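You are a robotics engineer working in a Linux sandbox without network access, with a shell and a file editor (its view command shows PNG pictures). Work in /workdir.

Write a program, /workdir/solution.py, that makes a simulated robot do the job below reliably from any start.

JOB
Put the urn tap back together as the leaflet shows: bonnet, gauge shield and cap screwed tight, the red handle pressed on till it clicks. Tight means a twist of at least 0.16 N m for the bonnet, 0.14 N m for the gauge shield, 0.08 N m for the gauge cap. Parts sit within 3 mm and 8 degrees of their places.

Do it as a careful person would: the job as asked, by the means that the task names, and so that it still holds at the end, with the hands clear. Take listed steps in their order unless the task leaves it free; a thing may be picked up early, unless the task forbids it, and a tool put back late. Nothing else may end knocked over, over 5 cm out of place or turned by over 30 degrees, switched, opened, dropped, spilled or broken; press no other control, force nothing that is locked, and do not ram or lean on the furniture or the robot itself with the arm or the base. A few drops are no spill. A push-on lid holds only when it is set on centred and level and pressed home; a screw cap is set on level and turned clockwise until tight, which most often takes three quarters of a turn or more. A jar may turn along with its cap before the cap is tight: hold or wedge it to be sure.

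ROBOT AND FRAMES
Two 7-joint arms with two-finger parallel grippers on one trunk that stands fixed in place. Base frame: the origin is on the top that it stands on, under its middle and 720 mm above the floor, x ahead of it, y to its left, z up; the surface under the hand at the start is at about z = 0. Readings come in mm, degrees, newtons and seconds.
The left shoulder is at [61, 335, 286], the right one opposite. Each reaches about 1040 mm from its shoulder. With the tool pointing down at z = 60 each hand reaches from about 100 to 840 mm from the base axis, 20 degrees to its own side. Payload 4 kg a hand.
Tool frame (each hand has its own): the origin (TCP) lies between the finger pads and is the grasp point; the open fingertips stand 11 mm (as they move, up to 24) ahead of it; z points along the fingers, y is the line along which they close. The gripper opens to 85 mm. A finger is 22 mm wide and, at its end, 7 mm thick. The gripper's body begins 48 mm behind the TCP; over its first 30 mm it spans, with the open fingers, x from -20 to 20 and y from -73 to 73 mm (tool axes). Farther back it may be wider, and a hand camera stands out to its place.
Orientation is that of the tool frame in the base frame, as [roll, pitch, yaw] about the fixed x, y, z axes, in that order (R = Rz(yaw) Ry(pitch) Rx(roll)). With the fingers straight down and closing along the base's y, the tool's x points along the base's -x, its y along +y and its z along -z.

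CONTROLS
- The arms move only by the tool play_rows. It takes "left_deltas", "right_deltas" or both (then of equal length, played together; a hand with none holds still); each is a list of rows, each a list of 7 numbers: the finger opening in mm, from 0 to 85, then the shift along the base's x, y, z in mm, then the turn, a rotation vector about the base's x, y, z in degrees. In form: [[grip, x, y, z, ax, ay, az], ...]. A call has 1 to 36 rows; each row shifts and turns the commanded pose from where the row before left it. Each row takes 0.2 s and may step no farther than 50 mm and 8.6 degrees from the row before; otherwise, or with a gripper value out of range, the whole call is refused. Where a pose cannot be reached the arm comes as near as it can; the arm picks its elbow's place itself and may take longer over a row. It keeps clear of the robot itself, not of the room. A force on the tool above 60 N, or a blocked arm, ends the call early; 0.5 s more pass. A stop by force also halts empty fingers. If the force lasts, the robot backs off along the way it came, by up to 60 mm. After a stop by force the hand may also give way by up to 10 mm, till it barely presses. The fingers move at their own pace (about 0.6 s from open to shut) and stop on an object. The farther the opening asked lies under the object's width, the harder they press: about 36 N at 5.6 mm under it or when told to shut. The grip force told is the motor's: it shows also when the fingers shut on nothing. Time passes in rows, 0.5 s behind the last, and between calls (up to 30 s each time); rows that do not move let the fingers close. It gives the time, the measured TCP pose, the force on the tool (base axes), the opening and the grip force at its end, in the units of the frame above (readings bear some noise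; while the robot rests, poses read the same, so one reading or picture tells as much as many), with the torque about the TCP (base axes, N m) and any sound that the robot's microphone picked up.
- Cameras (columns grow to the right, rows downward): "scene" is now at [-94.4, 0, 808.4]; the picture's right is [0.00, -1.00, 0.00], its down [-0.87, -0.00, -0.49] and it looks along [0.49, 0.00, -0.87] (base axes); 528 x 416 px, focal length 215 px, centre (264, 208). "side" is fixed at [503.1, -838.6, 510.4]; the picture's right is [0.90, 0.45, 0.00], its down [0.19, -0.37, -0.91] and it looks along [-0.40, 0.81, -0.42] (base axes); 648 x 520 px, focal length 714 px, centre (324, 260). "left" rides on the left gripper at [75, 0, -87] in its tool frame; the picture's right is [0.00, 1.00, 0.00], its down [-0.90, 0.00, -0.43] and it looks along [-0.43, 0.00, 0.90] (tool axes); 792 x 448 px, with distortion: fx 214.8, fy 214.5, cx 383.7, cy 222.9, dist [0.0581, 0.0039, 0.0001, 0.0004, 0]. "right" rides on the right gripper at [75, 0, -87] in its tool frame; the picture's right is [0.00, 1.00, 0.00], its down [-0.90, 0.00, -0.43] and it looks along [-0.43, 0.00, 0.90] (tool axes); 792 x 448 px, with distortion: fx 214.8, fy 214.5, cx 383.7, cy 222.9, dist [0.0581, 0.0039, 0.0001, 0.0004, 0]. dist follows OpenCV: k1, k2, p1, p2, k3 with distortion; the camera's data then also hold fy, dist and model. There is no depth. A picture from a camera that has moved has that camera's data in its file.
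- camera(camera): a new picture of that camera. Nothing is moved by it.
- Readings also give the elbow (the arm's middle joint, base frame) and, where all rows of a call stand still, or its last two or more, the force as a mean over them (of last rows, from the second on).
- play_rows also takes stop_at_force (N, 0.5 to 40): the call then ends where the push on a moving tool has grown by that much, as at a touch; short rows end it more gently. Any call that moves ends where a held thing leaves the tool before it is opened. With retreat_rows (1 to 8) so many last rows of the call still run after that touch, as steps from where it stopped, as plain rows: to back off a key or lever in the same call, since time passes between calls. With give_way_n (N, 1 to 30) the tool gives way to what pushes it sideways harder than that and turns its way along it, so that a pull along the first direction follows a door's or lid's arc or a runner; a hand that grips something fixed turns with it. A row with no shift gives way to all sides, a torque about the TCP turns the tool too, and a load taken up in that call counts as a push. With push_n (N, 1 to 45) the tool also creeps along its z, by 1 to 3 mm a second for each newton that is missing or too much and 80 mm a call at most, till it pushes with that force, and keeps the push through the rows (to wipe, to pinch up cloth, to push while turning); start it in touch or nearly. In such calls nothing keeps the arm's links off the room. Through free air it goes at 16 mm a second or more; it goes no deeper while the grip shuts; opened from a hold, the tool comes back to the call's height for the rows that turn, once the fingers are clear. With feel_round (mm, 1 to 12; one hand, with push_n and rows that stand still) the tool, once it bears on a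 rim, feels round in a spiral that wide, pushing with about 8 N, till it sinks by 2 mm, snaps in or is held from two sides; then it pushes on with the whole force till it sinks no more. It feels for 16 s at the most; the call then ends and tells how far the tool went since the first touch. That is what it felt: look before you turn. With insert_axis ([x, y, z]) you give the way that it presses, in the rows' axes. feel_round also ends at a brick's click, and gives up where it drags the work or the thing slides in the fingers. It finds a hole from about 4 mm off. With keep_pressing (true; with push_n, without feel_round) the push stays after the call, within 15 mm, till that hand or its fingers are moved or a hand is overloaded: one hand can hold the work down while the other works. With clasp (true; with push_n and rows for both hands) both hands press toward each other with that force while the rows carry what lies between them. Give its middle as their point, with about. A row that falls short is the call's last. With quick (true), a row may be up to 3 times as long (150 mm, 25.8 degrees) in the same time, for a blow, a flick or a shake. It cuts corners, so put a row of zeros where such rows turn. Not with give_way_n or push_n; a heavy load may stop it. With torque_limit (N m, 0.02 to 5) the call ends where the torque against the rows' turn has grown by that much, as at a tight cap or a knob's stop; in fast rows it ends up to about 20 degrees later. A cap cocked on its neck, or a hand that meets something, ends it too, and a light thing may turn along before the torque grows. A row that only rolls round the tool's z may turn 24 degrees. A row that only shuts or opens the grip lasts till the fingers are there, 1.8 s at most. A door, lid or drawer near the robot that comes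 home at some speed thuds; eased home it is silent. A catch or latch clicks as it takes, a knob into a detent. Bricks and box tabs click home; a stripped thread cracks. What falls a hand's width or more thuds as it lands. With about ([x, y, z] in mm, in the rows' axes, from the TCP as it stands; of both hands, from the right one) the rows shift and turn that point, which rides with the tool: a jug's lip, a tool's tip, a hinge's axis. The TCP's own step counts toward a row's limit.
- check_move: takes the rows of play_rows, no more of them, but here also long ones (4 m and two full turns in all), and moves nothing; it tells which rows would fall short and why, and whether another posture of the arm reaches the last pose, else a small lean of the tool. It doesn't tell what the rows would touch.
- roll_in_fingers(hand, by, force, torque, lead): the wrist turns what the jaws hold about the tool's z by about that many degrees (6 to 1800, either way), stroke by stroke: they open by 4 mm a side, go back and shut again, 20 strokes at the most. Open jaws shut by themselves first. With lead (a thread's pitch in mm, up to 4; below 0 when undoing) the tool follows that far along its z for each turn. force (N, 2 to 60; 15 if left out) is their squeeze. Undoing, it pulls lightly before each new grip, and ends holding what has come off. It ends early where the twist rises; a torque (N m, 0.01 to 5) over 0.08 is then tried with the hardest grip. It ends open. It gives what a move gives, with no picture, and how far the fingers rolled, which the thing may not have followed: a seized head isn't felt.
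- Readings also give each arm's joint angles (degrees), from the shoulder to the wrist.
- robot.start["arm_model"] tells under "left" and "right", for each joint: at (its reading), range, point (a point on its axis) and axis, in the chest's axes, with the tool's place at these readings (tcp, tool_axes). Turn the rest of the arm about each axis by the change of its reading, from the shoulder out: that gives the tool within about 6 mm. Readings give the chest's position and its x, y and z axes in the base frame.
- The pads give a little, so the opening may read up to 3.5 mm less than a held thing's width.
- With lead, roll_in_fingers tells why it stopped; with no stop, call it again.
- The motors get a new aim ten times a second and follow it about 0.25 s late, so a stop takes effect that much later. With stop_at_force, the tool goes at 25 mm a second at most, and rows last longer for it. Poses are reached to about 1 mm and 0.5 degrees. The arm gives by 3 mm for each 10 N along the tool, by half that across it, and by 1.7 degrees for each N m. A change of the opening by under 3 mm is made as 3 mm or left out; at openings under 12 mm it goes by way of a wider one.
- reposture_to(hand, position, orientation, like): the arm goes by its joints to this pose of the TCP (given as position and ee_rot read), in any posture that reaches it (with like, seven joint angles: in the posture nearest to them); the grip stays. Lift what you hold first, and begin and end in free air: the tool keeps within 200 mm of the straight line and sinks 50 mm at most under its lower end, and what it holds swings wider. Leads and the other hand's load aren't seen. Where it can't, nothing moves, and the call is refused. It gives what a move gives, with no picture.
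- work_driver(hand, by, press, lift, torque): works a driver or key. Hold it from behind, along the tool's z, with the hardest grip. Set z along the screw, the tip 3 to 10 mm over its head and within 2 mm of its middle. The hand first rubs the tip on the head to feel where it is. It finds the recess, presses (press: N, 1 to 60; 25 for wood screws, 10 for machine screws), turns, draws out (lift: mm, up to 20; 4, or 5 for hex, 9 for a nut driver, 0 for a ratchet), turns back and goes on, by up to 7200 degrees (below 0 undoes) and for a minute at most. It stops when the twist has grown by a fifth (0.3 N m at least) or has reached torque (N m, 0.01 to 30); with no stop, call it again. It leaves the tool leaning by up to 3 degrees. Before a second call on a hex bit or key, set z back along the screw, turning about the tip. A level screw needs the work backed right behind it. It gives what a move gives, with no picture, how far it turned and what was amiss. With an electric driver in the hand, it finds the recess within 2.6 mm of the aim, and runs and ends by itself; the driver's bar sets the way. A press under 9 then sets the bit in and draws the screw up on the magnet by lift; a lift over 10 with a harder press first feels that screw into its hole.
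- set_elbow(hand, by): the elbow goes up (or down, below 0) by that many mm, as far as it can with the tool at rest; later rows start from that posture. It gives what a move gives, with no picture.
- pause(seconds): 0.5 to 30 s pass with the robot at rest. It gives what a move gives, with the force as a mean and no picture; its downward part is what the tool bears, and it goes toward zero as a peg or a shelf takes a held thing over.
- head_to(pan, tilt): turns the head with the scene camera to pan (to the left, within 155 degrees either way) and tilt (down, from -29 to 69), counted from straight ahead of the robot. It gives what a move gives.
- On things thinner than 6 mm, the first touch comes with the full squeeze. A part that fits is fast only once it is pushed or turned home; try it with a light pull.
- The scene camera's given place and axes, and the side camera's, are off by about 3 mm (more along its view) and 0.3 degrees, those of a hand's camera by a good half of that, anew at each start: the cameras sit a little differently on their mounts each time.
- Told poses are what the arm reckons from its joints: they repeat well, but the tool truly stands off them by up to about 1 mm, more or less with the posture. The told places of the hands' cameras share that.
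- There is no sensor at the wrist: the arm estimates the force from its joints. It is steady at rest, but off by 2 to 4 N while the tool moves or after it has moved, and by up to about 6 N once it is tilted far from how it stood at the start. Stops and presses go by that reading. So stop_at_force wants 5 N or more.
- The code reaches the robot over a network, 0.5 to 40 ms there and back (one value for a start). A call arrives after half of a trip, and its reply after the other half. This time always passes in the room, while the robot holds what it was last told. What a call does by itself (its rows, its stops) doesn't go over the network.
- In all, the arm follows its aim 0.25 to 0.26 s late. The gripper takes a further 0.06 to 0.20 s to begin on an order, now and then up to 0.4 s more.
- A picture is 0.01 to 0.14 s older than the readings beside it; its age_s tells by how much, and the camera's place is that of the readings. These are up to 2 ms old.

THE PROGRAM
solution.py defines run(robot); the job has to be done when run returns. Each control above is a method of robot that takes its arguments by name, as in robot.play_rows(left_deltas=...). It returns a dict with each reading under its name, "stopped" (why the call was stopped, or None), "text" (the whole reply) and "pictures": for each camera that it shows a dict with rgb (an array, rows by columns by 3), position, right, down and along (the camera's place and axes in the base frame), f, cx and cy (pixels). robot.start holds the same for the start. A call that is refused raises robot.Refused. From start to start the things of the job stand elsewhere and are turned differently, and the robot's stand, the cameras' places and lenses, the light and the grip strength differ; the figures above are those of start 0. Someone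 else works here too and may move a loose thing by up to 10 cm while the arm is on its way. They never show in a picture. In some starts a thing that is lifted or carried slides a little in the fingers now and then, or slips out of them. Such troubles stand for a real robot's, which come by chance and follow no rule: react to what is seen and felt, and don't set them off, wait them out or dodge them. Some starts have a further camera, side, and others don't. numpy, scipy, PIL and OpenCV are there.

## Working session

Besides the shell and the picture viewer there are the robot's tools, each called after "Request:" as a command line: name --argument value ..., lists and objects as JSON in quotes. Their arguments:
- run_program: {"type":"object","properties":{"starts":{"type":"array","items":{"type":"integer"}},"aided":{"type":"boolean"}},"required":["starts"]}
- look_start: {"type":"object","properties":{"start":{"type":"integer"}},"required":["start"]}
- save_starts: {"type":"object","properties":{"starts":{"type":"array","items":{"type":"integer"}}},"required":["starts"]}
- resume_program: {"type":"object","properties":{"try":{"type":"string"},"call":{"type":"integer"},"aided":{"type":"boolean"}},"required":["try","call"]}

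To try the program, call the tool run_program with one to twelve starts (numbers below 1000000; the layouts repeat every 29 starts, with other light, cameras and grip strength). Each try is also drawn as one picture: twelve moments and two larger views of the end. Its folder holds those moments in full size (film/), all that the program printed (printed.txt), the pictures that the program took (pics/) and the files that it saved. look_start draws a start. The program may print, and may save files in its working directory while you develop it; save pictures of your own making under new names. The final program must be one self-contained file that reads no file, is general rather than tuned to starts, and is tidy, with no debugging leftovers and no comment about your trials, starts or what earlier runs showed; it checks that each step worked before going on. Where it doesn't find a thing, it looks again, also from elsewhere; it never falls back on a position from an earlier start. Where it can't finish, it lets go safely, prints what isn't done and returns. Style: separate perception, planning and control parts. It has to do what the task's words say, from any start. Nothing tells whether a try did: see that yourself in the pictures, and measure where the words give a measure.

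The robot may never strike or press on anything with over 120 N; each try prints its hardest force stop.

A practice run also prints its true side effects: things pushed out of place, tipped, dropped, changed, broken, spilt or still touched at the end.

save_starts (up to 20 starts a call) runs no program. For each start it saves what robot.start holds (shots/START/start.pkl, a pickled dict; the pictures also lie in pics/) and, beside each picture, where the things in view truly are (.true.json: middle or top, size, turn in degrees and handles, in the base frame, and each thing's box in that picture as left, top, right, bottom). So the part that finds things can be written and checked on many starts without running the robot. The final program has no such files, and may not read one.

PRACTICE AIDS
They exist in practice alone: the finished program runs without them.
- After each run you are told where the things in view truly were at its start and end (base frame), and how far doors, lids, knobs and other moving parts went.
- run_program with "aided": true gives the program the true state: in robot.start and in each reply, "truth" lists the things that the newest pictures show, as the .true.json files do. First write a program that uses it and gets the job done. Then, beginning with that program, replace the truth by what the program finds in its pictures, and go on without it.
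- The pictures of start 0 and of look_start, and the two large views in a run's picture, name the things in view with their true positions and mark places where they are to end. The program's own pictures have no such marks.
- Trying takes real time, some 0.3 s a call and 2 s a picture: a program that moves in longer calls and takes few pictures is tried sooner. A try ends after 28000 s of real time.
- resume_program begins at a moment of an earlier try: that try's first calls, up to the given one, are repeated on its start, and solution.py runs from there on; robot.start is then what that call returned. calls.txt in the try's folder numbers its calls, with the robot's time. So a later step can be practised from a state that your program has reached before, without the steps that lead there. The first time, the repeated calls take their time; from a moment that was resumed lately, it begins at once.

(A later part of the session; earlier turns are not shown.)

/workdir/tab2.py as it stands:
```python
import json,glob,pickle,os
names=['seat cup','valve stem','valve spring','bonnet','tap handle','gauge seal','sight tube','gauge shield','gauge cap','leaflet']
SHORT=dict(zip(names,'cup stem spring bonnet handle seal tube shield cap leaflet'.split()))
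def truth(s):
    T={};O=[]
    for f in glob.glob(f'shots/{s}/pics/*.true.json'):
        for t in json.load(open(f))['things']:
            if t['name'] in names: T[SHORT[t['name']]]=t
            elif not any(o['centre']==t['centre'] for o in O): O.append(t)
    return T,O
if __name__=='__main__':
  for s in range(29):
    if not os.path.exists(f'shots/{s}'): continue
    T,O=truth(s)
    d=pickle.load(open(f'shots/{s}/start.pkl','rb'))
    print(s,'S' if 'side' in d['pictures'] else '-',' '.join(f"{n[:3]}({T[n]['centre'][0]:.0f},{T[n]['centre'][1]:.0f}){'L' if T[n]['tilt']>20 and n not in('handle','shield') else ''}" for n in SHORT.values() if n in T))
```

```bash
cd /workdir && (timeout 560 python3 mc.py 0 1 2 3 4 5 6 7 8 9 10 11 12 13 > o1.txt 2>&1 & timeout 560 python3 mc.py 14 16 17 18 19 20 21 22 23 24 25 26 27 28 > o2.txt 2>&1; wait); cat o1.txt o2.txt
```

```text
4 shield [181.  39.] ins:lr | take r c12.3 w71 d390 tw106 l10 r0 down [ 92. 133.] t90 | take l c5.0 w-34 d383 tw31 l40 r0 down [140. 130.] t0 | direct r c0.4 w80 d467 tw-5 l0 r0
6 handle [108. 229.] ins:lr | take l c12.9 w-57 d271 tw35 l33 r-14 down [138. 214.] t90 | take l c4.7 w-75 d353 tw-11 l40 r0 down [410. 310.] t0 | direct l c0.9 w-3 d351 tw37 l0 r0
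6 seal [ 302. -302.] ins:lr | NONE
19 shield [124.   2.] ins:lr | take r c13.8 w81 d441 tw55 l24 r-14 down [247. 171.] t90 | take r c5.2 w102 d446 tw-89 l40 r0 down [170. 130.] t0 | direct r c0.4 w77 d473 tw-2 l0 r0
22 handle [105.  47.] ins:lr | take l c12.3 w-72 d288 tw-29 l7 r7 down [214. 142.] t90 | take l c4.2 w2 d328 tw47 l50 r0 down [410. 310.] t0 | direct l c1.0 w-3 d351 tw22 l0 r0
24 shield [ -6. 434.] ins:lr | take r c14.6 w98 d733 tw79 l7 r7 down [ 90. 134.] t90 | take r c6.9 w109 d655 tw38 l40 r0 down [ 50. 160.] t0 | direct r c1.0 w91 d490 tw29 l0 r0
25 seal [ 388. -356.] ins:lr | NONE
```

Request:
run_program --starts '[20,21,27,19,3,6,12,14,28,0,1,2]' --aided true

```text
start 20: the program ran to its end; ended at 256 s after 160 calls; force stops 0; side effects: none; picture: runs/049_start20/film.png
truly, at the start (base frame, mm): seat cup middle [172.0, -94.0, 11.0], turned -126.0 degrees; valve stem middle [191.0, 313.0, 26.0], turned -45.0 degrees; valve spring middle [181.0, -186.0, 8.0], turned -108.0 degrees; gauge seal middle [118.0, -61.0, 4.0], turned -25.0 degrees; sight tube middle [267.0, 113.0, 54.0], turned -107.0 degrees; bonnet middle [395.0, 291.0, 21.0], turned -23.0 degrees; tap handle middle [346.0, 202.0, 9.0], turned 96.0 degrees; gauge shield middle [126.0, 180.0, 14.0], turned 159.0 degrees; gauge cap middle [103.0, -127.0, 8.0], turned 14.0 degrees; leaflet middle [480.0, -44.0, 133.0], turned -90.0 degrees; draining block middle [274.0, 137.0, 9.0], turned -107.0 degrees; spacer bush middle [371.0, -367.0, 8.0], turned -91.0 degrees; wash jet middle [303.0, -375.0, 17.0], turned -91.0 degrees; thrust washer middle [370.0, -432.0, 3.0], turned -91.0 degrees; wash jet middle [302.0, -419.0, 17.0], turned -91.0 degrees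; wash jet middle [258.0, -374.0, 17.0], turned -91.0 degrees
truly, at the end (base frame, mm): 
seat cup: it has slipped out of the fingers
seat cup: a pose is out of reach
seat cup: a pose is out of reach
seat cup: a pose is out of reach
seat cup: a pose is out of reach
seat cup: a pose is out of reach
seat cup: a pose is out of reach
seat cup: a pose is out of reach
seat cup: a pose is out of reach
seat cup: a pose is out of reach
seat cup: a pose is out of reach
seat cup: a pose is out of reach
seat cup: a pose is out of reach
seat cup: a pose is out of reach
Not done: seat cup, valve stem, valve spring, bonnet, tap handle, gauge seal, sight tube, gauge shield, gauge cap
calls 160 t 255.5 cpu 51

start 21: the program ran to its end; ended at 1280 s after 671 calls; force stops 0; side effects: none; picture: runs/049_start21/film.png
truly, at the start (base frame, mm): seat cup middle [126.0, 103.0, 11.0], turned 56.0 degrees; valve stem middle [95.0, 149.0, 26.0], turned -137.0 degrees; valve spring middle [212.0, -227.0, 8.0], turned -175.0 degrees; gauge seal middle [89.0, -128.0, 4.0], turned -31.0 degrees; sight tube middle [292.0, 118.0, 54.0], turned -91.0 degrees; bonnet middle [167.0, 175.0, 21.0], turned -121.0 degrees; tap handle middle [370.0, 238.0, 9.0], turned -138.0 degrees; gauge shield middle [116.0, 27.0, 14.0], turned 138.0 degrees; gauge cap middle [102.0, -30.0, 8.0], turned 136.0 degrees; leaflet middle [442.0, -70.0, 133.0], turned -93.0 degrees; draining block middle [292.0, 143.0, 9.0], turned -91.0 degrees
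truly, at the end (base frame, mm): seat cup middle [230.0, -12.0, 69.0], turned 20.0 degrees; valve stem middle [230.0, -11.0, 92.0], turned -168.0 degrees; valve spring middle [231.0, -11.0, 92.0], turned -163.0 degrees; gauge seal middle [230.0, -79.0, 70.0], turned 15.0 degrees; sight tube middle [229.0, -79.0, 124.0], turned -91.0 degrees; bonnet middle [230.0, -11.0, 85.0], turned -133.0 degrees; tap handle middle [230.0, -11.0, 132.0], turned 89.0 degrees; gauge shield middle [229.0, -79.0, 130.0], turned -9.0 degrees; gauge cap middle [229.0, -79.0, 180.0], turned 179.0 degrees; leaflet middle [506.0, -710.0, 133.0], turned -91.0 degrees; wash arm middle [280.0, -707.0, 13.0], turned -91.0 degrees; rinse arm middle [352.0, -708.0, 10.0], turned -91.0 degrees; folded blue t-shirt middle [160.0, 542.0, 31.0], turned -89.0 degrees; folded blue t-shirt middle [161.0, 534.0, 10.0], turned -92.0 degrees; thrust washer middle [335.0, -468.0, 3.0], turned -91.0 degrees; wash jet middle [222.0, -453.0, 17.0], turned -91.0 degrees
tap handle: it has slipped out of the fingers
calls 671 t 1280.5 cpu 95

start 27: the program ran to its end; ended at 1314 s after 690 calls; force stops 0; side effects: none; picture: runs/049_start27/film.png
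truly, at the start (base frame, mm): seat cup middle [83.0, -217.0, 11.0], turned -13.0 degrees; valve stem middle [198.0, 184.0, 26.0], turned 14.0 degrees; valve spring middle [197.0, -146.0, 8.0], turned 160.0 degrees; gauge seal middle [100.0, 6.0, 4.0], turned -39.0 degrees; sight tube middle [241.0, 224.0, 54.0], turned -79.0 degrees; bonnet middle [146.0, -71.0, 21.0], turned 52.0 degrees; tap handle middle [34.0, 142.0, 9.0], turned 9.0 degrees; gauge shield middle [352.0, 313.0, 14.0], turned -47.0 degrees; gauge cap middle [147.0, 86.0, 8.0], turned -41.0 degrees; leaflet middle [453.0, 12.0, 133.0], turned -91.0 degrees; draining block middle [236.0, 248.0, 9.0], turned -79.0 degrees; spacer bush middle [336.0, -332.0, 8.0], turned -91.0 degrees; wash jet middle [267.0, -339.0, 17.0], turned -91.0 degrees; wash jet middle [222.0, -339.0, 17.0], turned -91.0 degrees; wash jet middle [267.0, -383.0, 17.0], turned -91.0 degrees; wash jet middle [177.0, -338.0, 17.0], turned -91.0 degrees
truly, at the end (base frame, mm): seat cup middle [230.0, 60.0, 69.0], turned -75.0 degrees; valve stem middle [230.0, 60.0, 92.0], turned 30.0 degrees; valve spring middle [230.0, 60.0, 92.0], turned 170.0 degrees; gauge seal middle [230.0, -8.0, 70.0], turned 27.0 degrees; sight tube middle [230.0, -8.0, 124.0], turned -92.0 degrees; bonnet middle [230.0, 59.0, 85.0], turned 21.0 degrees; tap handle middle [230.0, 60.0, 132.0], turned 90.0 degrees; gauge shield middle [229.0, -9.0, 130.0], turned -100.0 degrees; gauge cap middle [229.0, -9.0, 180.0], turned -101.0 degrees; leaflet middle [506.0, -639.0, 133.0], turned -91.0 degrees; wash arm middle [280.0, -636.0, 13.0], turned -91.0 degrees; rinse arm middle [352.0, -637.0, 10.0], turned -91.0 degrees; folded blue t-shirt middle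 [160.0, 613.0, 31.0], turned -89.0 degrees; folded blue t-shirt middle [161.0, 604.0, 10.0], turned -92.0 degrees; clean-out stopper middle [260.0, -933.0, 17.0], turned -91.0 degrees; nozzle block middle [216.0, -911.0, 8.0], turned -91.0 degrees
calls 690 t 1313.8 cpu 106

start 19: the program ran to its end; ended at 1009 s after 618 calls; force stops 0; side effects: none; picture: runs/049_start19/film.png
truly, at the start (base frame, mm): seat cup middle [308.0, -330.0, 11.0], turned -153.0 degrees; valve stem middle [182.0, 215.0, 26.0], turned 91.0 degrees; valve spring middle [77.0, -143.0, 8.0], turned -152.0 degrees; gauge seal middle [105.0, -83.0, 4.0], turned 121.0 degrees; sight tube middle [292.0, 118.0, 54.0], turned -91.0 degrees; bonnet middle [105.0, 201.0, 21.0], turned -174.0 degrees; tap handle middle [288.0, 259.0, 9.0], turned -58.0 degrees; gauge shield middle [124.0, 2.0, 14.0], turned 43.0 degrees; gauge cap middle [182.0, -180.0, 8.0], turned 78.0 degrees; leaflet middle [451.0, -65.0, 133.0], turned -93.0 degrees; spacer bush middle [336.0, -403.0, 8.0], turned -91.0 degrees; wash jet middle [268.0, -410.0, 17.0], turned -91.0 degrees; thrust washer middle [335.0, -468.0, 3.0], turned -91.0 degrees; wash jet middle [267.0, -454.0, 17.0], turned -91.0 degrees; wash jet middle [223.0, -409.0, 17.0], turned -91.0 degrees; wash jet middle [222.0, -453.0, 17.0], turned -91.0 degrees
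truly, at the end (base frame, mm): seat cup middle [230.0, -11.0, 69.0], turned -114.0 degrees; valve stem middle [230.0, -11.0, 92.0], turned 61.0 degrees; valve spring middle [230.0, -11.0, 92.0], turned -136.0 degrees; gauge seal middle [230.0, -79.0, 70.0], turned -179.0 degrees; sight tube middle [230.0, -79.0, 124.0], turned -89.0 degrees; bonnet middle [230.0, -11.0, 85.0], turned -165.0 degrees; tap handle middle [230.0, -11.0, 132.0], turned 90.0 degrees; gauge shield middle [192.0, 153.0, 48.0], turned -166.0 degrees; gauge cap middle [182.0, -180.0, 8.0], turned 78.0 degrees; leaflet middle [506.0, -710.0, 133.0], turned -91.0 degrees; folded blue t-shirt middle [160.0, 542.0, 31.0], turned -89.0 degrees; wash arm middle [280.0, -707.0, 13.0], turned -91.0 degrees; rinse arm middle [352.0, -708.0, 10.0], turned -91.0 degrees; folded blue t-shirt middle [161.0, 534.0, 10.0], turned -92.0 degrees; wash jet middle [222.0, -453.0, 17.0], turned -91.0 degrees; thrust washer middle [335.0, -468.0, 3.0], turned -91.0 degrees
tap handle: it has slid in the fingers
gauge shield: the hand is held back on its way
gauge shield: the hand is held back on its way
gauge shield: the hand is held back on its way
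gauge shield: the hand is held back on its way
gauge shield: the hand is held back on its way
gauge shield: the hand is held back on its way
gauge shield: the hand is held back on its way
gauge shield: the hand is held back on its way
gauge shield: the hand is held back on its way
gauge shield: the hand is held back on its way
gauge shield: the hand is held back on its way
gauge shield: the hand is held back on its way
gauge shield: the hand is held back on its way
gauge shield: the hand is held back on its way
Not done: gauge shield, gauge cap
calls 618 t 1008.7 cpu 97

start 3: the program ran to its end; ended at 1120 s after 609 calls; force stops 0; side effects: none; picture: runs/049_start3/film.png
truly, at the start (base frame, mm): seat cup middle [171.0, -274.0, 11.0], turned 87.0 degrees; valve stem middle [176.0, 183.0, 26.0], turned -158.0 degrees; valve spring middle [135.0, -222.0, 8.0], turned -135.0 degrees; gauge seal middle [342.0, -315.0, 4.0], turned 152.0 degrees; sight tube middle [254.0, 126.0, 54.0], turned -94.0 degrees; bonnet middle [122.0, 235.0, 21.0], turned -122.0 degrees; tap handle middle [134.0, 112.0, 9.0], turned -129.0 degrees; gauge shield middle [95.0, 51.0, 14.0], turned 140.0 degrees; gauge cap middle [82.0, -142.0, 8.0], turned -160.0 degrees; leaflet middle [453.0, -59.0, 133.0], turned -91.0 degrees; leaflet middle [506.0, -710.0, 133.0], turned -91.0 degrees; thrust washer middle [335.0, -468.0, 3.0], turned -91.0 degrees; wash jet middle [267.0, -454.0, 17.0], turned -91.0 degrees; spacer bush middle [336.0, -403.0, 8.0], turned -91.0 degrees; wash jet middle [268.0, -410.0, 17.0], turned -91.0 degrees; wash jet middle [222.0, -453.0, 17.0], turned -91.0 degrees
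truly, at the end (base frame, mm): seat cup middle [231.0, -12.0, 69.0], turned 55.0 degrees; valve stem middle [231.0, -11.0, 92.0], turned 172.0 degrees; valve spring middle [231.0, -11.0, 92.0], turned -139.0 degrees; gauge seal middle [229.0, -80.0, 70.0], turned 133.0 degrees; sight tube middle [230.0, -80.0, 124.0], turned -94.0 degrees; bonnet middle [230.0, -11.0, 85.0], turned -166.0 degrees; tap handle middle [231.0, -11.0, 132.0], turned 89.0 degrees; gauge shield middle [229.0, -79.0, 130.0], turned -146.0 degrees; gauge cap middle [229.0, -79.0, 180.0], turned -130.0 degrees; leaflet middle [506.0, -710.0, 133.0], turned -91.0 degrees; wash arm middle [280.0, -707.0, 13.0], turned -91.0 degrees; rinse arm middle [352.0, -708.0, 10.0], turned -91.0 degrees; folded blue t-shirt middle [160.0, 542.0, 31.0], turned -89.0 degrees; folded blue t-shirt middle [161.0, 534.0, 10.0], turned -92.0 degrees; wash jet middle [267.0, -454.0, 17.0], turned -91.0 degrees; thrust washer middle [335.0, -468.0, 3.0], turned -91.0 degrees
gauge cap: it has slid in the fingers
calls 609 t 1120.5 cpu 86

start 6: the program ran to its end; ended at 1329 s after 768 calls; force stops 0; side effects: none; picture: runs/049_start6/film.png
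truly, at the start (base frame, mm): seat cup middle [61.0, -127.0, 11.0], turned 77.0 degrees; valve stem middle [181.0, 155.0, 26.0], turned 26.0 degrees; valve spring middle [150.0, -183.0, 8.0], turned -127.0 degrees; gauge seal middle [302.0, -302.0, 4.0], turned -96.0 degrees; sight tube middle [260.0, 171.0, 54.0], turned -110.0 degrees; bonnet middle [83.0, 71.0, 21.0], turned -40.0 degrees; tap handle middle [108.0, 229.0, 9.0], turned 64.0 degrees; gauge shield middle [255.0, 321.0, 14.0], turned 51.0 degrees; gauge cap middle [213.0, -195.0, 8.0], turned -145.0 degrees; leaflet middle [453.0, 11.0, 133.0], turned -91.0 degrees; spacer bush middle [335.0, -332.0, 8.0], turned -91.0 degrees; draining block middle [269.0, 194.0, 9.0], turned -110.0 degrees; wash jet middle [267.0, -339.0, 17.0], turned -91.0 degrees; wash jet middle [267.0, -383.0, 17.0], turned -91.0 degrees; wash jet middle [222.0, -339.0, 17.0], turned -91.0 degrees; thrust washer middle [335.0, -397.0, 3.0], turned -91.0 degrees
truly, at the end (base frame, mm): seat cup middle [230.0, 59.0, 69.0], turned 105.0 degrees; valve stem middle [230.0, 59.0, 92.0], turned 31.0 degrees; valve spring middle [231.0, 58.0, 92.0], turned -99.0 degrees; gauge seal middle [230.0, -9.0, 70.0], turned -13.0 degrees; sight tube middle [230.0, -9.0, 124.0], turned -126.0 degrees; bonnet middle [230.0, 59.0, 85.0], turned 64.0 degrees; tap handle middle [230.0, 59.0, 132.0], turned -91.0 degrees; gauge shield middle [229.0, -9.0, 130.0], turned 66.0 degrees; gauge cap middle [229.0, -9.0, 180.0], turned -135.0 degrees; leaflet middle [505.0, -639.0, 133.0], turned -91.0 degrees; wash arm middle [280.0, -636.0, 13.0], turned -91.0 degrees; rinse arm middle [352.0, -637.0, 10.0], turned -91.0 degrees; folded blue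 t-shirt middle [160.0, 613.0, 31.0], turned -89.0 degrees; folded blue t-shirt middle [161.0, 604.0, 10.0], turned -92.0 degrees; clean-out stopper middle [260.0, -933.0, 17.0], turned -91.0 degrees; nozzle block middle [215.0, -911.0, 8.0], turned -91.0 degrees
tap handle: it has slipped out of the fingers
gauge seal: it has slid in the fingers
calls 768 t 1329.1 cpu 113

start 12: the program ran to its end; ended at 1242 s after 688 calls; force stops 0; side effects: none; picture: runs/049_start12/film.png
truly, at the start (base frame, mm): seat cup middle [138.0, -130.0, 11.0], turned -77.0 degrees; valve stem middle [356.0, 450.0, 26.0], turned -38.0 degrees; valve spring middle [287.0, -160.0, 8.0], turned 149.0 degrees; gauge seal middle [218.0, 185.0, 4.0], turned -39.0 degrees; sight tube middle [250.0, 269.0, 54.0], turned -75.0 degrees; bonnet middle [109.0, 4.0, 21.0], turned -168.0 degrees; tap handle middle [160.0, 375.0, 9.0], turned 63.0 degrees; gauge shield middle [380.0, 340.0, 14.0], turned -60.0 degrees; gauge cap middle [315.0, -198.0, 8.0], turned 146.0 degrees; leaflet middle [477.0, 22.0, 133.0], turned -89.0 degrees; draining block middle [243.0, 293.0, 9.0], turned -75.0 degrees; spacer bush middle [371.0, -297.0, 8.0], turned -91.0 degrees; wash jet middle [303.0, -304.0, 17.0], turned -91.0 degrees; wash jet middle [258.0, -303.0, 17.0], turned -91.0 degrees; wash jet middle [302.0, -348.0, 17.0], turned -91.0 degrees; thrust washer middle [370.0, -362.0, 3.0], turned -91.0 degrees
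truly, at the end (base frame, mm): seat cup middle [265.0, 95.0, 69.0], turned -51.0 degrees; valve stem middle [265.0, 95.0, 92.0], turned -98.0 degrees; valve spring middle [266.0, 94.0, 92.0], turned 162.0 degrees; gauge seal middle [264.0, 27.0, 70.0], turned -16.0 degrees; sight tube middle [265.0, 26.0, 124.0], turned -82.0 degrees; bonnet middle [266.0, 95.0, 85.0], turned -125.0 degrees; tap handle middle [265.0, 95.0, 132.0], turned -90.0 degrees; gauge shield middle [265.0, 27.0, 130.0], turned 43.0 degrees; gauge cap middle [265.0, 27.0, 180.0], turned 117.0 degrees; folded blue t-shirt middle [195.0, 648.0, 31.0], turned -89.0 degrees; wash arm middle [315.0, -601.0, 13.0], turned -91.0 degrees; folded blue t-shirt middle [196.0, 640.0, 10.0], turned -92.0 degrees; rinse arm middle [387.0, -602.0, 10.0], turned -91.0 degrees; leaflet middle [541.0, -604.0, 133.0], turned -91.0 degrees; nozzle block middle [251.0, -875.0, 8.0], turned -91.0 degrees; clean-out stopper middle [296.0, -898.0, 17.0], turned -91.0 degrees
valve stem: it has slipped out of the fingers
calls 688 t 1242.4 cpu 98

start 14: the program ran to its end; ended at 555 s after 399 calls; force stops 0; side effects: none; picture: runs/049_start14/film.png
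truly, at the start (base frame, mm): seat cup middle [181.0, -235.0, 11.0], turned 41.0 degrees; valve stem middle [437.0, 236.0, 26.0], turned 137.0 degrees; valve spring middle [213.0, -293.0, 8.0], turned 91.0 degrees; gauge seal middle [288.0, -327.0, 4.0], turned 72.0 degrees; sight tube middle [290.0, 125.0, 54.0], turned -79.0 degrees; bonnet middle [246.0, 276.0, 21.0], turned -94.0 degrees; tap handle middle [111.0, -56.0, 9.0], turned 151.0 degrees; gauge shield middle [97.0, 89.0, 14.0], turned -171.0 degrees; gauge cap middle [144.0, -289.0, 8.0], turned -53.0 degrees; leaflet middle [445.0, -82.0, 133.0], turned -97.0 degrees; thrust washer middle [335.0, -468.0, 3.0], turned -91.0 degrees; spacer bush middle [335.0, -403.0, 8.0], turned -91.0 degrees; wash jet middle [267.0, -454.0, 17.0], turned -91.0 degrees; leaflet middle [505.0, -710.0, 133.0], turned -91.0 degrees; wash jet middle [267.0, -410.0, 17.0], turned -91.0 degrees; wash jet middle [222.0, -453.0, 17.0], turned -91.0 degrees
truly, at the end (base frame, mm): seat cup middle [231.0, -11.0, 69.0], turned 72.0 degrees; valve stem middle [231.0, -11.0, 92.0], turned 92.0 degrees; valve spring middle [231.0, -10.0, 92.0], turned 76.0 degrees; gauge seal middle [288.0, -327.0, 4.0], turned 72.0 degrees; sight tube middle [290.0, 125.0, 54.0], turned -79.0 degrees; bonnet middle [230.0, -12.0, 85.0], turned -109.0 degrees; tap handle middle [123.0, -14.0, 10.0], turned 64.0 degrees; gauge shield middle [97.0, 89.0, 14.0], turned -171.0 degrees; gauge cap middle [144.0, -289.0, 8.0], turned -53.0 degrees; draining block middle [285.0, 150.0, 9.0], turned -79.0 degrees; folded blue t-shirt middle [160.0, 542.0, 31.0], turned -89.0 degrees; leaflet middle [445.0, -82.0, 133.0], turned -97.0 degrees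; folded blue t-shirt middle [161.0, 534.0, 10.0], turned -92.0 degrees
tap handle: it has slipped out of the fingers
tap handle: a pose is out of reach
tap handle: a pose is out of reach
tap handle: a pose is out of reach
tap handle: a pose is out of reach
tap handle: a pose is out of reach
tap handle: a pose is out of reach
tap handle: a pose is out of reach
tap handle: a pose is out of reach
tap handle: a pose is out of reach
tap handle: a pose is out of reach
tap handle: a pose is out of reach
tap handle: a pose is out of reach
tap handle: a pose is out of reach
Not done: tap handle, gauge seal, sight tube, gauge shield, gauge cap
calls 399 t 555.5 cpu 56

start 28: the program ran to its end; ended at 1162 s after 613 calls; force stops 0; side effects: none; picture: runs/049_start28/film.png
truly, at the start (base frame, mm): seat cup middle [140.0, -121.0, 11.0], turned -159.0 degrees; valve stem middle [198.0, 305.0, 26.0], turned -138.0 degrees; valve spring middle [103.0, -27.0, 8.0], turned -2.0 degrees; gauge seal middle [186.0, -204.0, 4.0], turned -51.0 degrees; sight tube middle [291.0, 192.0, 54.0], turned -79.0 degrees; bonnet middle [335.0, 359.0, 21.0], turned -36.0 degrees; tap handle middle [55.0, 160.0, 9.0], turned 167.0 degrees; gauge shield middle [138.0, 84.0, 14.0], turned 150.0 degrees; gauge cap middle [278.0, -190.0, 8.0], turned -141.0 degrees; leaflet middle [453.0, 12.0, 133.0], turned -91.0 degrees; spacer bush middle [336.0, -332.0, 8.0], turned -91.0 degrees; wash jet middle [267.0, -339.0, 17.0], turned -91.0 degrees; thrust washer middle [335.0, -397.0, 3.0], turned -91.0 degrees; wash jet middle [222.0, -339.0, 17.0], turned -91.0 degrees; wash jet middle [267.0, -383.0, 17.0], turned -91.0 degrees; draining block middle [287.0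, 217.0, 9.0], turned -79.0 degrees
truly, at the end (base frame, mm): seat cup middle [230.0, 59.0, 69.0], turned -131.0 degrees; valve stem middle [230.0, 59.0, 92.0], turned -152.0 degrees; valve spring middle [231.0, 60.0, 92.0], turned 35.0 degrees; gauge seal middle [229.0, -8.0, 70.0], turned -34.0 degrees; sight tube middle [229.0, -9.0, 124.0], turned -79.0 degrees; bonnet middle [230.0, 59.0, 85.0], turned -156.0 degrees; tap handle middle [230.0, 60.0, 132.0], turned -91.0 degrees; gauge shield middle [229.0, -9.0, 130.0], turned 151.0 degrees; gauge cap middle [229.0, -9.0, 180.0], turned -154.0 degrees; leaflet middle [506.0, -639.0, 133.0], turned -91.0 degrees; wash arm middle [280.0, -636.0, 13.0], turned -91.0 degrees; rinse arm middle [352.0, -637.0, 10.0], turned -91.0 degrees; folded blue t-shirt middle [160.0, 613.0, 31.0], turned -89.0 degrees; folded blue t-shirt middle [161.0, 604.0, 10.0], turned -92.0 degrees; clean-out stopper middle [260.0, -933.0, 17.0], turned -91.0 degrees; nozzle block middle [216.0, -911.0, 8.0], turned -91.0 degrees
calls 613 t 1161.8 cpu 88

start 0: the program ran to its end; ended at 1267 s after 711 calls; force stops 0; side effects: none; picture: runs/049_start0/film.png
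truly, at the start (base frame, mm): seat cup middle [189.0, -318.0, 11.0], turned 25.0 degrees; valve stem middle [200.0, 214.0, 26.0], turned -23.0 degrees; valve spring middle [101.0, -91.0, 8.0], turned -131.0 degrees; gauge seal middle [194.0, -164.0, 4.0], turned -141.0 degrees; sight tube middle [284.0, 138.0, 54.0], turned -91.0 degrees; bonnet middle [179.0, -99.0, 21.0], turned -130.0 degrees; tap handle middle [218.0, 79.0, 9.0], turned 73.0 degrees; gauge shield middle [403.0, 322.0, 14.0], turned -158.0 degrees; gauge cap middle [247.0, -179.0, 8.0], turned 151.0 degrees; leaflet middle [489.0, -24.0, 133.0], turned -91.0 degrees; wash jet middle [303.0, -375.0, 17.0], turned -91.0 degrees; spacer bush middle [371.0, -367.0, 8.0], turned -91.0 degrees; wash jet middle [258.0, -374.0, 17.0], turned -91.0 degrees; wash jet middle [302.0, -419.0, 17.0], turned -91.0 degrees; wash jet middle [257.0, -418.0, 17.0], turned -91.0 degrees; wash jet middle [213.0, -373.0, 17.0], turned -91.0 degrees
truly, at the end (base frame, mm): seat cup middle [266.0, 23.0, 69.0], turned 53.0 degrees; valve stem middle [265.0, 23.0, 92.0], turned -39.0 degrees; valve spring middle [266.0, 23.0, 92.0], turned -86.0 degrees; gauge seal middle [265.0, -43.0, 70.0], turned -148.0 degrees; sight tube middle [265.0, -44.0, 124.0], turned -106.0 degrees; bonnet middle [266.0, 24.0, 85.0], turned -161.0 degrees; tap handle middle [265.0, 23.0, 132.0], turned -91.0 degrees; gauge shield middle [265.0, -44.0, 130.0], turned 158.0 degrees; gauge cap middle [265.0, -44.0, 180.0], turned 167.0 degrees; wash arm middle [315.0, -672.0, 13.0], turned -91.0 degrees; folded blue t-shirt middle [195.0, 578.0, 31.0], turned -89.0 degrees; rinse arm middle [387.0, -673.0, 10.0], turned -91.0 degrees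; leaflet middle [541.0, -674.0, 133.0], turned -91.0 degrees; folded blue t-shirt middle [196.0, 569.0, 10.0], turned -92.0 degrees; wash jet middle [302.0, -419.0, 17.0], turned -91.0 degrees; wash jet middle [257.0, -418.0, 17.0], turned -91.0 degrees
gauge seal: it does not go in
calls 711 t 1267.0 cpu 84

start 1: the program ran to its end; ended at 1087 s after 566 calls; force stops 0; side effects: none; picture: runs/049_start1/film.png
truly, at the start (base frame, mm): seat cup middle [139.0, -278.0, 11.0], turned 48.0 degrees; valve stem middle [287.0, 371.0, 26.0], turned -9.0 degrees; valve spring middle [188.0, -254.0, 8.0], turned -48.0 degrees; gauge seal middle [108.0, -183.0, 4.0], turned -5.0 degrees; sight tube middle [269.0, 217.0, 54.0], turned -83.0 degrees; bonnet middle [168.0, 145.0, 21.0], turned 90.0 degrees; tap handle middle [143.0, 291.0, 9.0], turned -16.0 degrees; gauge shield middle [66.0, 89.0, 14.0], turned 133.0 degrees; gauge cap middle [291.0, -220.0, 8.0], turned 3.0 degrees; spacer bush middle [336.0, -332.0, 8.0], turned -91.0 degrees; leaflet middle [452.0, 6.0, 133.0], turned -93.0 degrees; wash jet middle [267.0, -339.0, 17.0], turned -91.0 degrees; wash jet middle [267.0, -383.0, 17.0], turned -91.0 degrees; wash jet middle [222.0, -339.0, 17.0], turned -91.0 degrees; thrust washer middle [335.0, -397.0, 3.0], turned -91.0 degrees; wash jet middle [222.0, -383.0, 17.0], turned -91.0 degrees
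truly, at the end (base frame, mm): seat cup middle [229.0, 60.0, 69.0], turned -28.0 degrees; valve stem middle [229.0, 59.0, 92.0], turned -70.0 degrees; valve spring middle [230.0, 59.0, 92.0], turned -34.0 degrees; gauge seal middle [229.0, -9.0, 70.0], turned 1.0 degrees; sight tube middle [229.0, -9.0, 124.0], turned -99.0 degrees; bonnet middle [230.0, 59.0, 85.0], turned 62.0 degrees; tap handle middle [229.0, 59.0, 132.0], turned -90.0 degrees; gauge shield middle [229.0, -9.0, 130.0], turned -107.0 degrees; gauge cap middle [229.0, -9.0, 180.0], turned 62.0 degrees; leaflet middle [506.0, -639.0, 133.0], turned -91.0 degrees; wash arm middle [280.0, -636.0, 13.0], turned -91.0 degrees; rinse arm middle [352.0, -637.0, 10.0], turned -91.0 degrees; folded blue t-shirt middle [160.0, 613.0, 31.0], turned -89.0 degrees; folded blue t-shirt middle [161.0, 604.0, 10.0], turned -92.0 degrees; clean-out stopper middle [260.0, -933.0, 17.0], turned -91.0 degrees; nozzle block middle [216.0, -911.0, 8.0], turned -91.0 degrees
calls 566 t 1087.2 cpu 76

start 2: the program ran to its end; ended at 1116 s after 592 calls; force stops 0; side effects: none; picture: runs/049_start2/film.png
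truly, at the start (base frame, mm): seat cup middle [215.0, -286.0, 11.0], turned -13.0 degrees; valve stem middle [50.0, 244.0, 26.0], turned 76.0 degrees; valve spring middle [46.0, -108.0, 8.0], turned 123.0 degrees; gauge seal middle [229.0, -237.0, 4.0], turned 96.0 degrees; sight tube middle [199.0, 159.0, 54.0], turned -61.0 degrees; bonnet middle [96.0, -35.0, 21.0], turned 92.0 degrees; tap handle middle [137.0, 74.0, 9.0], turned 117.0 degrees; gauge shield middle [263.0, 309.0, 14.0], turned -37.0 degrees; gauge cap middle [120.0, -195.0, 8.0], turned 96.0 degrees; leaflet middle [454.0, -76.0, 133.0], turned -92.0 degrees; thrust washer middle [335.0, -468.0, 3.0], turned -91.0 degrees; wash jet middle [267.0, -454.0, 17.0], turned -91.0 degrees; spacer bush middle [336.0, -403.0, 8.0], turned -91.0 degrees; wash jet middle [268.0, -410.0, 17.0], turned -91.0 degrees; leaflet middle [506.0, -710.0, 133.0], turned -91.0 degrees; wash jet middle [222.0, -453.0, 17.0], turned -91.0 degrees
truly, at the end (base frame, mm): seat cup middle [231.0, -12.0, 69.0], turned 15.0 degrees; valve stem middle [231.0, -11.0, 92.0], turned 89.0 degrees; valve spring middle [230.0, -10.0, 92.0], turned 163.0 degrees; gauge seal middle [230.0, -79.0, 70.0], turned 118.0 degrees; sight tube middle [230.0, -80.0, 124.0], turned -76.0 degrees; bonnet middle [230.0, -11.0, 85.0], turned 121.0 degrees; tap handle middle [231.0, -11.0, 132.0], turned 89.0 degrees; gauge shield middle [229.0, -79.0, 130.0], turned 23.0 degrees; gauge cap middle [229.0, -79.0, 180.0], turned 82.0 degrees; leaflet middle [506.0, -710.0, 133.0], turned -91.0 degrees; wash arm middle [280.0, -707.0, 13.0], turned -91.0 degrees; rinse arm middle [352.0, -708.0, 10.0], turned -91.0 degrees; folded blue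 t-shirt middle [160.0, 542.0, 31.0], turned -89.0 degrees; folded blue t-shirt middle [161.0, 534.0, 10.0], turned -92.0 degrees; wash jet middle [267.0, -454.0, 17.0], turned -91.0 degrees; thrust washer middle [335.0, -468.0, 3.0], turned -91.0 degrees
calls 592 t 1115.7 cpu 76
```

```bash
cd /workdir && cp -r src src_bak_049; for s in 20 14; do echo == $s; grep -v "PIC\|check_move" runs/049_start$s/trace.txt | grep -m1 -B14 -A16 "TROUBLE.*out of reach" | cut -c1-330 | grep -v "^      "; done
```

```text
== 20
109  188.2 r play (36, array([-177.8,  701.9,    0. ]))  -> [122.3  27.3 329.7] F [ 3.3  0.2 -0.6] w 35.5 0.0 q [32, 16, -62, 93, 14, 80, -81]   
110  192.1 r play (17, array([   0. ,    0. , -231.9]))  -> [123.1  27.6  97.8] F [ 1.  -0.6 -1. ] w 35.5 0.0 q [47, 34, -46, 118, 36, 43, -101]   
110  192.1 >> take right cost 0.9 lean 0
111  192.1 E6 SIGHT 0.3s cup [195.6  47.9  10.3] tilt 0 yaw 0 TRUE [196.0, 47.0, 12.0] tilt 177 (n57)
112  194.4 r play (7, array([ 72.4,  19.9, -15.5]))  -> [195.1  47.3  82.2] F [ 1.  -0.9  0.8] w 35.5 0.0 q [40, 40, -44, 112, 39, 45, -92]   
113  194.4 E7 SIGHT 0.8s cup [195.6  47.9  11.4] tilt 180 yaw 180 TRUE [196.0, 47.0, 12.0] tilt 177 (n57)
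115  202.3 r play (16, array([-4.1,  4.2,  0. ]))  -> [191.   51.3  82.5] F [1.  0.8 0.4] w 35.5 0.1 q [28, 55, -71, 112, 61, 62, 8]   
116  203.8 r play (5, array([ 0. ,  0. , 48.2]))  -> [191.6  51.4 130.4] F [ 1.8  0.5 -0.4] w 35.5 0.1 q [26, 51, -76, 109, 55, 67, 12]   
116  203.8 >> take right cost 8.9 lean 1
117  203.8 E8 SIGHT 1.1s cup [195.9  48.   11.9] tilt 180 yaw -0 TRUE [196.0, 47.0, 12.0] tilt 177 (n57)
118  210.9 r play (27, array([  9.2,  -8.9, -54.4]))  -> [200.3  42.7  76.2] F [0.8 1.1 1.1] w 35.5 0.0 q [28, 85, -102, 112, 80, 100, 174]   
119  210.9 E9 SIGHT 1.1s cup [195.9  48.1  12. ] tilt 180 yaw 180 TRUE [196.0, 47.0, 12.0] tilt 177 (n57)
120  213.1 TEXT head pan, tilt: [23.4, 66.6]
120  213.1 r play (22, array([-9.6,  9.7,  0. ]))  -> [199.7  41.8  76.7] F [ 1.6  0.1 -0.3] w 35.5 0.0 q [32, 97, -116, 112, 87, 117, 175]   
120  213.1 !! TROUBLE in take a pose is out of reach
120  213.1 !! TROUBLE in assemble a pose is out of reach
120  213.1 >> recover 
121  213.8 r play (1, array([0., 0., 0.]))  -> [199.8  41.9  76.7] F [ 1.7  0.1 -0.2] w 35.5 0.1 q [32, 97, -116, 112, 87, 117, 175]   
122  214.9 r play (3, array([-0.5,  0.5, 45. ]))  -> [199.4  42.5 121.9] F [1.4 0.  0.8] w 35.5 0.1 q [32, 90, -116, 110, 80, 116, 175]   
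122  214.9 >> assemble =================== cup
123  216.3 TEXT head pan, tilt: [23.4, 66.6]
123  216.3 r set_  {'by': 307.68748809101646} -> [199.3  42.2 121.4] F [1.4 0.1 0.8] w 35.5 0.0 q [32, 90, -116, 110, 80, 116, 175]   
125  225.9 r play (28, array([-7.5, 10. ,  0. ]))  -> [191.5  52.7 121.8] F [ 0.1 -0.4 -0.9] w 35.5 0.0 q [25, 62, -86, 109, 64, 77, 4]   
126  226.8 r play (2, array([ 0.,  0., 10.]))  -> [192.   52.7 131.4] F [ 1.2  1.2 -0.2] w 35.5 0.2 q [25, 61, -87, 108, 63, 77, 5]   
126  226.8 >> take right cost 8.9 lean 1
127  226.8 E10 SIGHT 0.3s cup [196.4  47.8  10.9] tilt 180 yaw -0 TRUE [196.0, 47.0, 12.0] tilt 177 (n57)
128  233.1 r play (27, array([  9.4,  -9.2, -56. ]))  -> [200.8  43.2  75.4] F [2.5 2.  0.8] w 35.5 0.1 q [41, 40, -42, 112, 40, 44, -152]   
129  233.1 E11 SIGHT 0.8s cup [195.9  48.1  12.2] tilt 180 yaw 180 TRUE [196.0, 47.0, 12.0] tilt 177 (n57)
130  237.2 TEXT head pan, tilt: [23.4, 66.6]
130  237.2 r play (22, array([-10.1,   9.9,   1.2]))  -> [194.6  49.7  76.2] F [-0.1 -0.6 -0.2] w 35.5 0.1 q [110, 46, 62, 114, -52, 55, -175]   
130  237.2 !! TROUBLE in take a pose is out of reach
== 14
301  520.1 r play (15, array([-13.5, -31.9, -28.7])) {'stop_at_force': 6.0} -> [122.1 -31.4  28.7] F [1.4 0.2 2.2] w 29.6 0.1 q [66, 62, -13, 85, 4, 84, -22]   
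302  521.0 r play (1, array([0., 0., 0.]))  -> [122.1 -31.4  28.7] F [1.5 0.2 2.2] w 20.8 38.8 q [66, 62, -13, 85, 4, 84, -22]   
303  522.3 r play (4, array([0., 0., 0.]))  -> [122.1 -31.4  28.7] F [1.4 0.2 2.2] w 20.8 38.1 q [66, 62, -13, 85, 4, 84, -22]   
304  523.1 r play (1, array([0., 0., 4.]))  -> [122.  -31.6  32.4] F [-0.9 -1.9 -0.1] w 20.8 39.0 q [66, 62, -13, 85, 4, 84, -22]   
305  524.3 r play (4, array([13.5, 31.9, 28.7]))  -> [135.5   0.5  60.7] F [ 1.5  0.8 -0.7] w 0.0 31.1 q [66, 62, -13, 78, 3, 92, -21] stopped in row 4 (right hand): the held thing left the tool; the commanded pose is now the  
305  524.3 !! TROUBLE in take it has slipped out of the fingers
305  524.3 !! TROUBLE in assemble it has slipped out of the fingers
305  524.3 >> recover 
306  525.4 r play (1, array([0., 0., 0.]))  -> [135.5   0.4  60.6] F [ 1.6  0.8 -0.7] w 22.1 0.0 q [66, 62, -13, 78, 3, 92, -21]   
307  526.6 r play (3, array([13.5, 31.9, 28.7]))  -> [148.9  32.2  89.6] F [ 0.7 -0.4  0. ] w 22.1 0.1 q [66, 62, -13, 68, 3, 100, -21]   
307  526.6 >> assemble =================== handle
307  526.6 >> survey 
313  529.9 TEXT head pan, tilt: [0.4, 61.3]
313  529.9 r play (19, array([  0. ,   0. , 280.6]))  -> [149.2  32.1 246.2] F [ 0.   0.8 -1.3] w 22.1 0.0 q [68, 49, -10, 63, -1, 118, -20]   
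313  529.9 !! TROUBLE in survey a pose is out of reach
313  529.9 !! TROUBLE in assemble a pose is out of reach
313  529.9 >> recover 
314  530.7 r play (1, array([0., 0., 0.]))  -> [149.2  32.1 245.7] F [ 0.   0.8 -1.3] w 22.1 0.0 q [68, 50, -10, 63, -1, 118, -20]   
314  530.7 >> assemble =================== handle
314  530.7 >> survey 
320  531.9 TEXT head pan, tilt: [0.4, 61.3]
320  531.9 r play (9, array([  0. ,   0. , 123.8]))  -> [149.4  31.7 248.6] F [ 1.1  1.3 -1.6] w 22.1 0.0 q [68, 49, -10, 63, -1, 118, -20]   
320  531.9 !! TROUBLE in survey a pose is out of reach
320  531.9 !! TROUBLE in assemble a pose is out of reach
320  531.9 >> recover 
321  532.7 r play (1, array([0., 0., 0.]))  -> [149.4  31.7 248.6] F [ 1.1  1.2 -1.6] w 22.1 0.0 q [68, 49, -10, 63, -1, 118, -20]   
321  532.7 >> assemble =================== handle
321  532.7 >> survey 
327  533.9 TEXT head pan, tilt: [0.4, 61.3]
327  533.9 r play (9, array([  0. ,   0. , 121.4]))  -> [149.3  31.8 251.1] F [-0.4 -1.  -1.9] w 22.1 0.0 q [68, 48, -10, 63, -1, 117, -20]   
327  533.9 !! TROUBLE in survey a pose is out of reach
```

```bash
cd /workdir && grep -v "PIC\|check_move" runs/049_start19/trace.txt | grep -m1 -B16 -A12 "TROUBLE.*held back" | cut -c1-250
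```

```text
532  874.8 r play (1, array([ 0.1, -0.3, -1.2])) {'stop_at_force': 6.0} -> [229.6 -79.4 275.4] F [ 0.  -1.3  0.3] w 23.2 36.1 q [-15, 17, -86, 110, 18, 70, -18]   
533  875.5 r play (1, array([ 0. ,  0. , -1.9])) {'stop_at_force': 6.0} -> [229.3 -79.4 274. ] F [-0.4 -2.2  0.4] w 23.2 36.2 q [-15, 17, -86, 110, 18, 70, -18]   
534  876.3 r play (1, array([ 0.2, -0.2, -2. ])) {'stop_at_force': 6.0} -> [230.1 -79.5 271.7] F [-0.7 -1.5  1.5] w 23.2 35.6 q [-14, 17, -86, 110, 18, 69, -18]   
535  877.0 r play (1, array([-0.3, -0.1, -1.2])) {'stop_at_force': 6.0} -> [230.2 -79.8 270.5] F [-0.9 -0.5  1.9] w 23.2 35.4 q [-14, 17, -85, 110, 19, 69, -18]   
536  877.7 r play (1, array([-0.5,  0.1, -1.5])) {'stop_at_force': 6.0} -> [229.4 -79.6 269.1] F [-0.7 -1.3  0.7] w 23.2 35.5 q [-14, 17, -85, 111, 19, 69, -19]   
537  878.5 r play (1, array([ 0. ,  0. , -1.6])) {'stop_at_force': 6.0} -> [229.4 -80.  267. ] F [ 0.  -1.   1.3] w 23.2 35.6 q [-14, 17, -85, 111, 19, 68, -19]   
538  880.4 r play (7, array([ 0. ,  0. , -6.5])) {'stop_at_force': 6.0} -> [229.3 -79.6 261.2] F [-0.6 -1.   1.4] w 23.2 35.8 q [-13, 18, -84, 112, 19, 67, -19]   
539  885.5 r play (23, array([ -0.1,  -0.9, -67.2])) {'stop_at_force': 6.0} -> [228.9 -81.  193.5] F [0.1 0.3 2.1] w 23.2 36.4 q [-2, 23, -74, 120, 27, 56, -27]   
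540  886.5 r play (3, array([ 0. ,  0. , -7.5])) {'stop_at_force': 6.0} -> [229.1 -80.8 193.3] F [0.6 0.5 2.2] w 23.2 36.1 q [-2, 23, -74, 120, 27, 56, -27] stopped in row 2 (right hand): the force on the tool changed by as much as was asked; the   
541  893.2 r play (3, array([0., 0., 0.])) {'push_n': 10, 'feel_round': 3} -> [229.1 -80.1 191.6] F [-0.8 -0.1  0.5] w 23.2 35.9 q [-1, 23, -73, 120, 27, 56, -27] stopped in row 3 (right hand): it sank and bears again, or is held from two sides; the 
542  894.2 r play (2, array([ 0. ,  0. , -5.6])) {'stop_at_force': 6.0} -> [229.1 -80.  191.6] F [-0.5 -1.1  0.6] w 23.2 35.9 q [-1, 23, -72, 120, 27, 56, -27] stopped in row 2 (right hand): the force on the tool changed by as much as was asked; the 
543  911.4 r play (3, array([0., 0., 0.])) {'push_n': 10, 'feel_round': 3} -> [228.8 -80.2 191.2] F [ 6.8  4.  -1.3] w 23.2 36.0 q [-1, 21, -71, 121, 25, 54, -25]   
544  911.4 E82 SIGHT_LOAD 0.6s shield slid False 0.62 0.75 held [  0.3  -0.  100.2] ax [  0.1   0.  -57.3] | [229.7 -79.1 139. ] tilt 1 yaw 101 TRUE [229.0, -79.0, 136.0] tilt 0 (n544)
545  916.4 r play (19, array([  0. ,   0. , 110.2]))  -> [225.2 -83.8 299.9] F [-0.3  0.1 -1.3] w 23.2 35.9 q [-22, 12, -89, 107, 12, 73, -11]   
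546  917.9 r play (5, array([0., 0., 0.]))  -> [225.1 -83.9 299.6] F [-0.3  0.  -1.2] w 23.2 35.6 q [-22, 12, -89, 107, 12, 73, -11]   
547  918.8 r play (2, array([-3.7, -3.7, -1.8])) {'stop_at_force': 6.0} -> [221.3 -87.8 298. ] F [0.7 1.1 1.8] w 23.2 36.3 q [-25, 11, -92, 108, 12, 72, -11]   
547  918.8 !! TROUBLE in assemble the hand is held back on its way
547  918.8 >> recover 
548  919.5 r play (1, array([0., 0., 0.]))  -> [221.2 -87.8 298. ] F [1.1 0.3 1.3] w 23.2 35.7 q [-25, 11, -92, 108, 12, 73, -11]   
549  921.1 r play (5, array([0., 0., 0.]))  -> [221.2 -87.8 298. ] F [1.  0.4 1.3] w 23.2 35.8 q [-25, 11, -92, 108, 12, 73, -11]   
550  922.0 r play (2, array([-3.9, -3.9, -1.6])) {'stop_at_force': 6.0} -> [217.4 -91.3 296. ] F [-0.1  0.1  0.1] w 23.2 35.8 q [-28, 11, -94, 109, 12, 72, -11]   
550  922.0 !! TROUBLE in recover the hand is held back on its way
550  922.0 >> recover 
551  922.7 r play (1, array([0., 0., 0.]))  -> [217.5 -91.2 296.1] F [-0.1  0.1  0. ] w 23.2 35.7 q [-28, 11, -94, 109, 12, 72, -11]   
552  924.2 r play (5, array([0., 0., 0.]))  -> [217.5 -91.2 296.1] F [-0.1 -0.1 -0.1] w 23.2 36.1 q [-28, 11, -94, 109, 12, 72, -11]   
553  925.2 r play (2, array([-3.7, -3.4, -1.9])) {'stop_at_force': 6.0} -> [213.7 -94.8 294.6] F [-0.1 -0.3  0.3] w 23.2 35.5 q [-31, 11, -98, 110, 12, 72, -11]   
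553  925.2 !! TROUBLE in recover the hand is held back on its way
553  925.2 >> recover 
554  925.9 r play (1, array([0., 0., 0.]))  -> [213.8 -94.9 294.4] F [-0.1 -0.4  0.2] w 23.2 35.8 q [-31, 11, -97, 110, 12, 72, -11]   
```

```bash
cd /workdir && awk '$1>=307 && $1<=313' runs/049_start14/trace.txt | cut -c1-260; grep -h "check_move NO" runs/049_*/trace.txt runs/043_*/trace.txt | sed -E 's/^.*check_move NO//; s/[0-9.-]+/N/g' | cut -c1-150 | sort | uniq -c | sort -rn | head
```

```text
307  526.6 r play (3, array([13.5, 31.9, 28.7]))  -> [148.9  32.2  89.6] F [ 0.7 -0.4  0. ] w 22.1 0.1 q [66, 62, -13, 68, 3, 100, -21]   
307  526.6 >> assemble =================== handle
307  526.6 >> survey 
308  526.6 check_move NO right hand would fall short: row 1, 2 (row 1: joint 6 at its end (1 is at the shoulder); short by 59.0 mm and 0.0 degrees; another posture of the arm reaches th
309  526.6 check_move NO right hand would fall short: row 1, 2, 3, 4 (row 1: joint 6 at its end (1 is at the shoulder); short by 109.0 mm and 0.0 degrees; another posture of the arm rea
310  526.6 check_move NO right hand would fall short: row 1, 2, 3, 4, 5, 6 (row 1: joint 6 at its end (1 is at the shoulder); short by 159.0 mm and 0.0 degrees; another posture of the a
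311  526.6 check_move NO right hand would fall short: row 1, 2, 3, 4, 5, 6, 7, 8 (row 1: joint 6 at its end (1 is at the shoulder); short by 210.0 mm and 0.0 degrees; another posture of
312  526.6 check_move NO right hand would fall short: row 1, 2, 3, 4 (row 1: joint 6 at its end (1 is at the shoulder); short by 124.0 mm and 0.0 degrees; another posture of the arm rea
313  529.9 TEXT head pan, tilt: [0.4, 61.3]
313  529.9 r play (19, array([  0. ,   0. , 280.6]))  -> [149.2  32.1 246.2] F [ 0.   0.8 -1.3] w 22.1 0.0 q [68, 49, -10, 63, -1, 118, -20]   
313  529.9 !! TROUBLE in survey a pose is out of reach
313  529.9 !! TROUBLE in assemble a pose is out of reach
313  529.9 >> recover 
    123  left hand would fall short: row N (row N: joint N at its end (N is at the shoulder); short by N mm and N degrees; another posture of the arm reaches 
     50  left hand would fall short: row N (row N: the arm would meet the other arm; short by N mm and N degrees; another posture of the arm reaches the last 
     24  right hand would fall short: row N, N, N, N (row N: joint N at its end (N is at the shoulder); short by N mm and N degrees; another posture of the ar
     18  right hand would fall short: row N, N (row N: joint N at its end (N is at the shoulder); short by N mm and N degrees; another posture of the arm reac
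     18  left hand would fall short: row N, N, N (row N: joint N at its end (N is at the shoulder); short by N mm and N degrees; another posture of the arm re
     13  left hand would fall short: row N, N (row N: joint N at its end (N is at the shoulder); short by N mm and N degrees; another posture of the arm reach
     12  right hand would fall short: row N, N (row N: the arm would meet the robot's body; short by N mm and N degrees; another posture of the arm reaches th
     11  right hand would fall short: row N, N, N, N, N, N (row N: joint N at its end (N is at the shoulder); short by N mm and N degrees; another posture of 
      8  right hand would fall short: row N, N, N (row N: joint N at its end (N is at the shoulder); short by N mm and N degrees; another posture of the arm r
      8  right hand would fall short: row N (row N: the arm would meet the other arm; short by N mm and N degrees; no clear posture reaches the last pose from
```

```bash
cd /workdir && for f in runs/0{39,43,49}_*/trace.txt; do awk -v f=$f '/=====/{p=$NF} /feel_round/{match($0,/-> \[[^]]*\]/); s=substr($0,RSTART,RLENGTH); t=($0~/sank/)?"sank":(($0~/stopped/)?substr($0,index($0,"hand):"),50):"none"); print f,p,$1,s,t}' $f; done | cut -c6-
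```

```text
043_start21/trace.txt bonnet 284 -> [230.3 -11.7 101.5] sank
043_start21/trace.txt bonnet 286 -> [230.4 -11.7 101.1] none
043_start26/trace.txt bonnet 226 -> [230.4 -11.6  99.8] sank
043_start4/trace.txt shield 573 -> [229.5 -79.4 191.8] sank
043_start4/trace.txt shield 575 -> [229.7 -79.4 191.5] sank
043_start4/trace.txt shield 608 -> [229.7 -79.3 191.6] sank
043_start4/trace.txt shield 610 -> [229.4 -79.4 191.4] sank
043_start4/trace.txt shield 636 -> [229.3 -79.5 191.9] sank
043_start4/trace.txt shield 638 -> [229.4 -79.4 191.6] sank
043_start4/trace.txt shield 687 -> [229.  -78.  190.5] none
043_start4/trace.txt shield 689 -> [229.1 -77.8 190.1] none
049_start19/trace.txt shield 496 -> [229.  -80.  190.8] sank
049_start19/trace.txt shield 498 -> [229.2 -80.1 190.6] sank
049_start19/trace.txt shield 516 -> [229.2 -79.8 191.9] sank
049_start19/trace.txt shield 518 -> [229.3 -79.8 191.7] sank
049_start19/trace.txt shield 520 -> [229.3 -79.9 191.4] sank
049_start19/trace.txt shield 522 -> [229.1 -80.  191.2] sank
049_start19/trace.txt shield 541 -> [229.1 -80.1 191.6] sank
049_start19/trace.txt shield 543 -> [228.8 -80.2 191.2] none
049_start27/trace.txt shield 567 -> [228.2 -10.3 187.4] sank
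```

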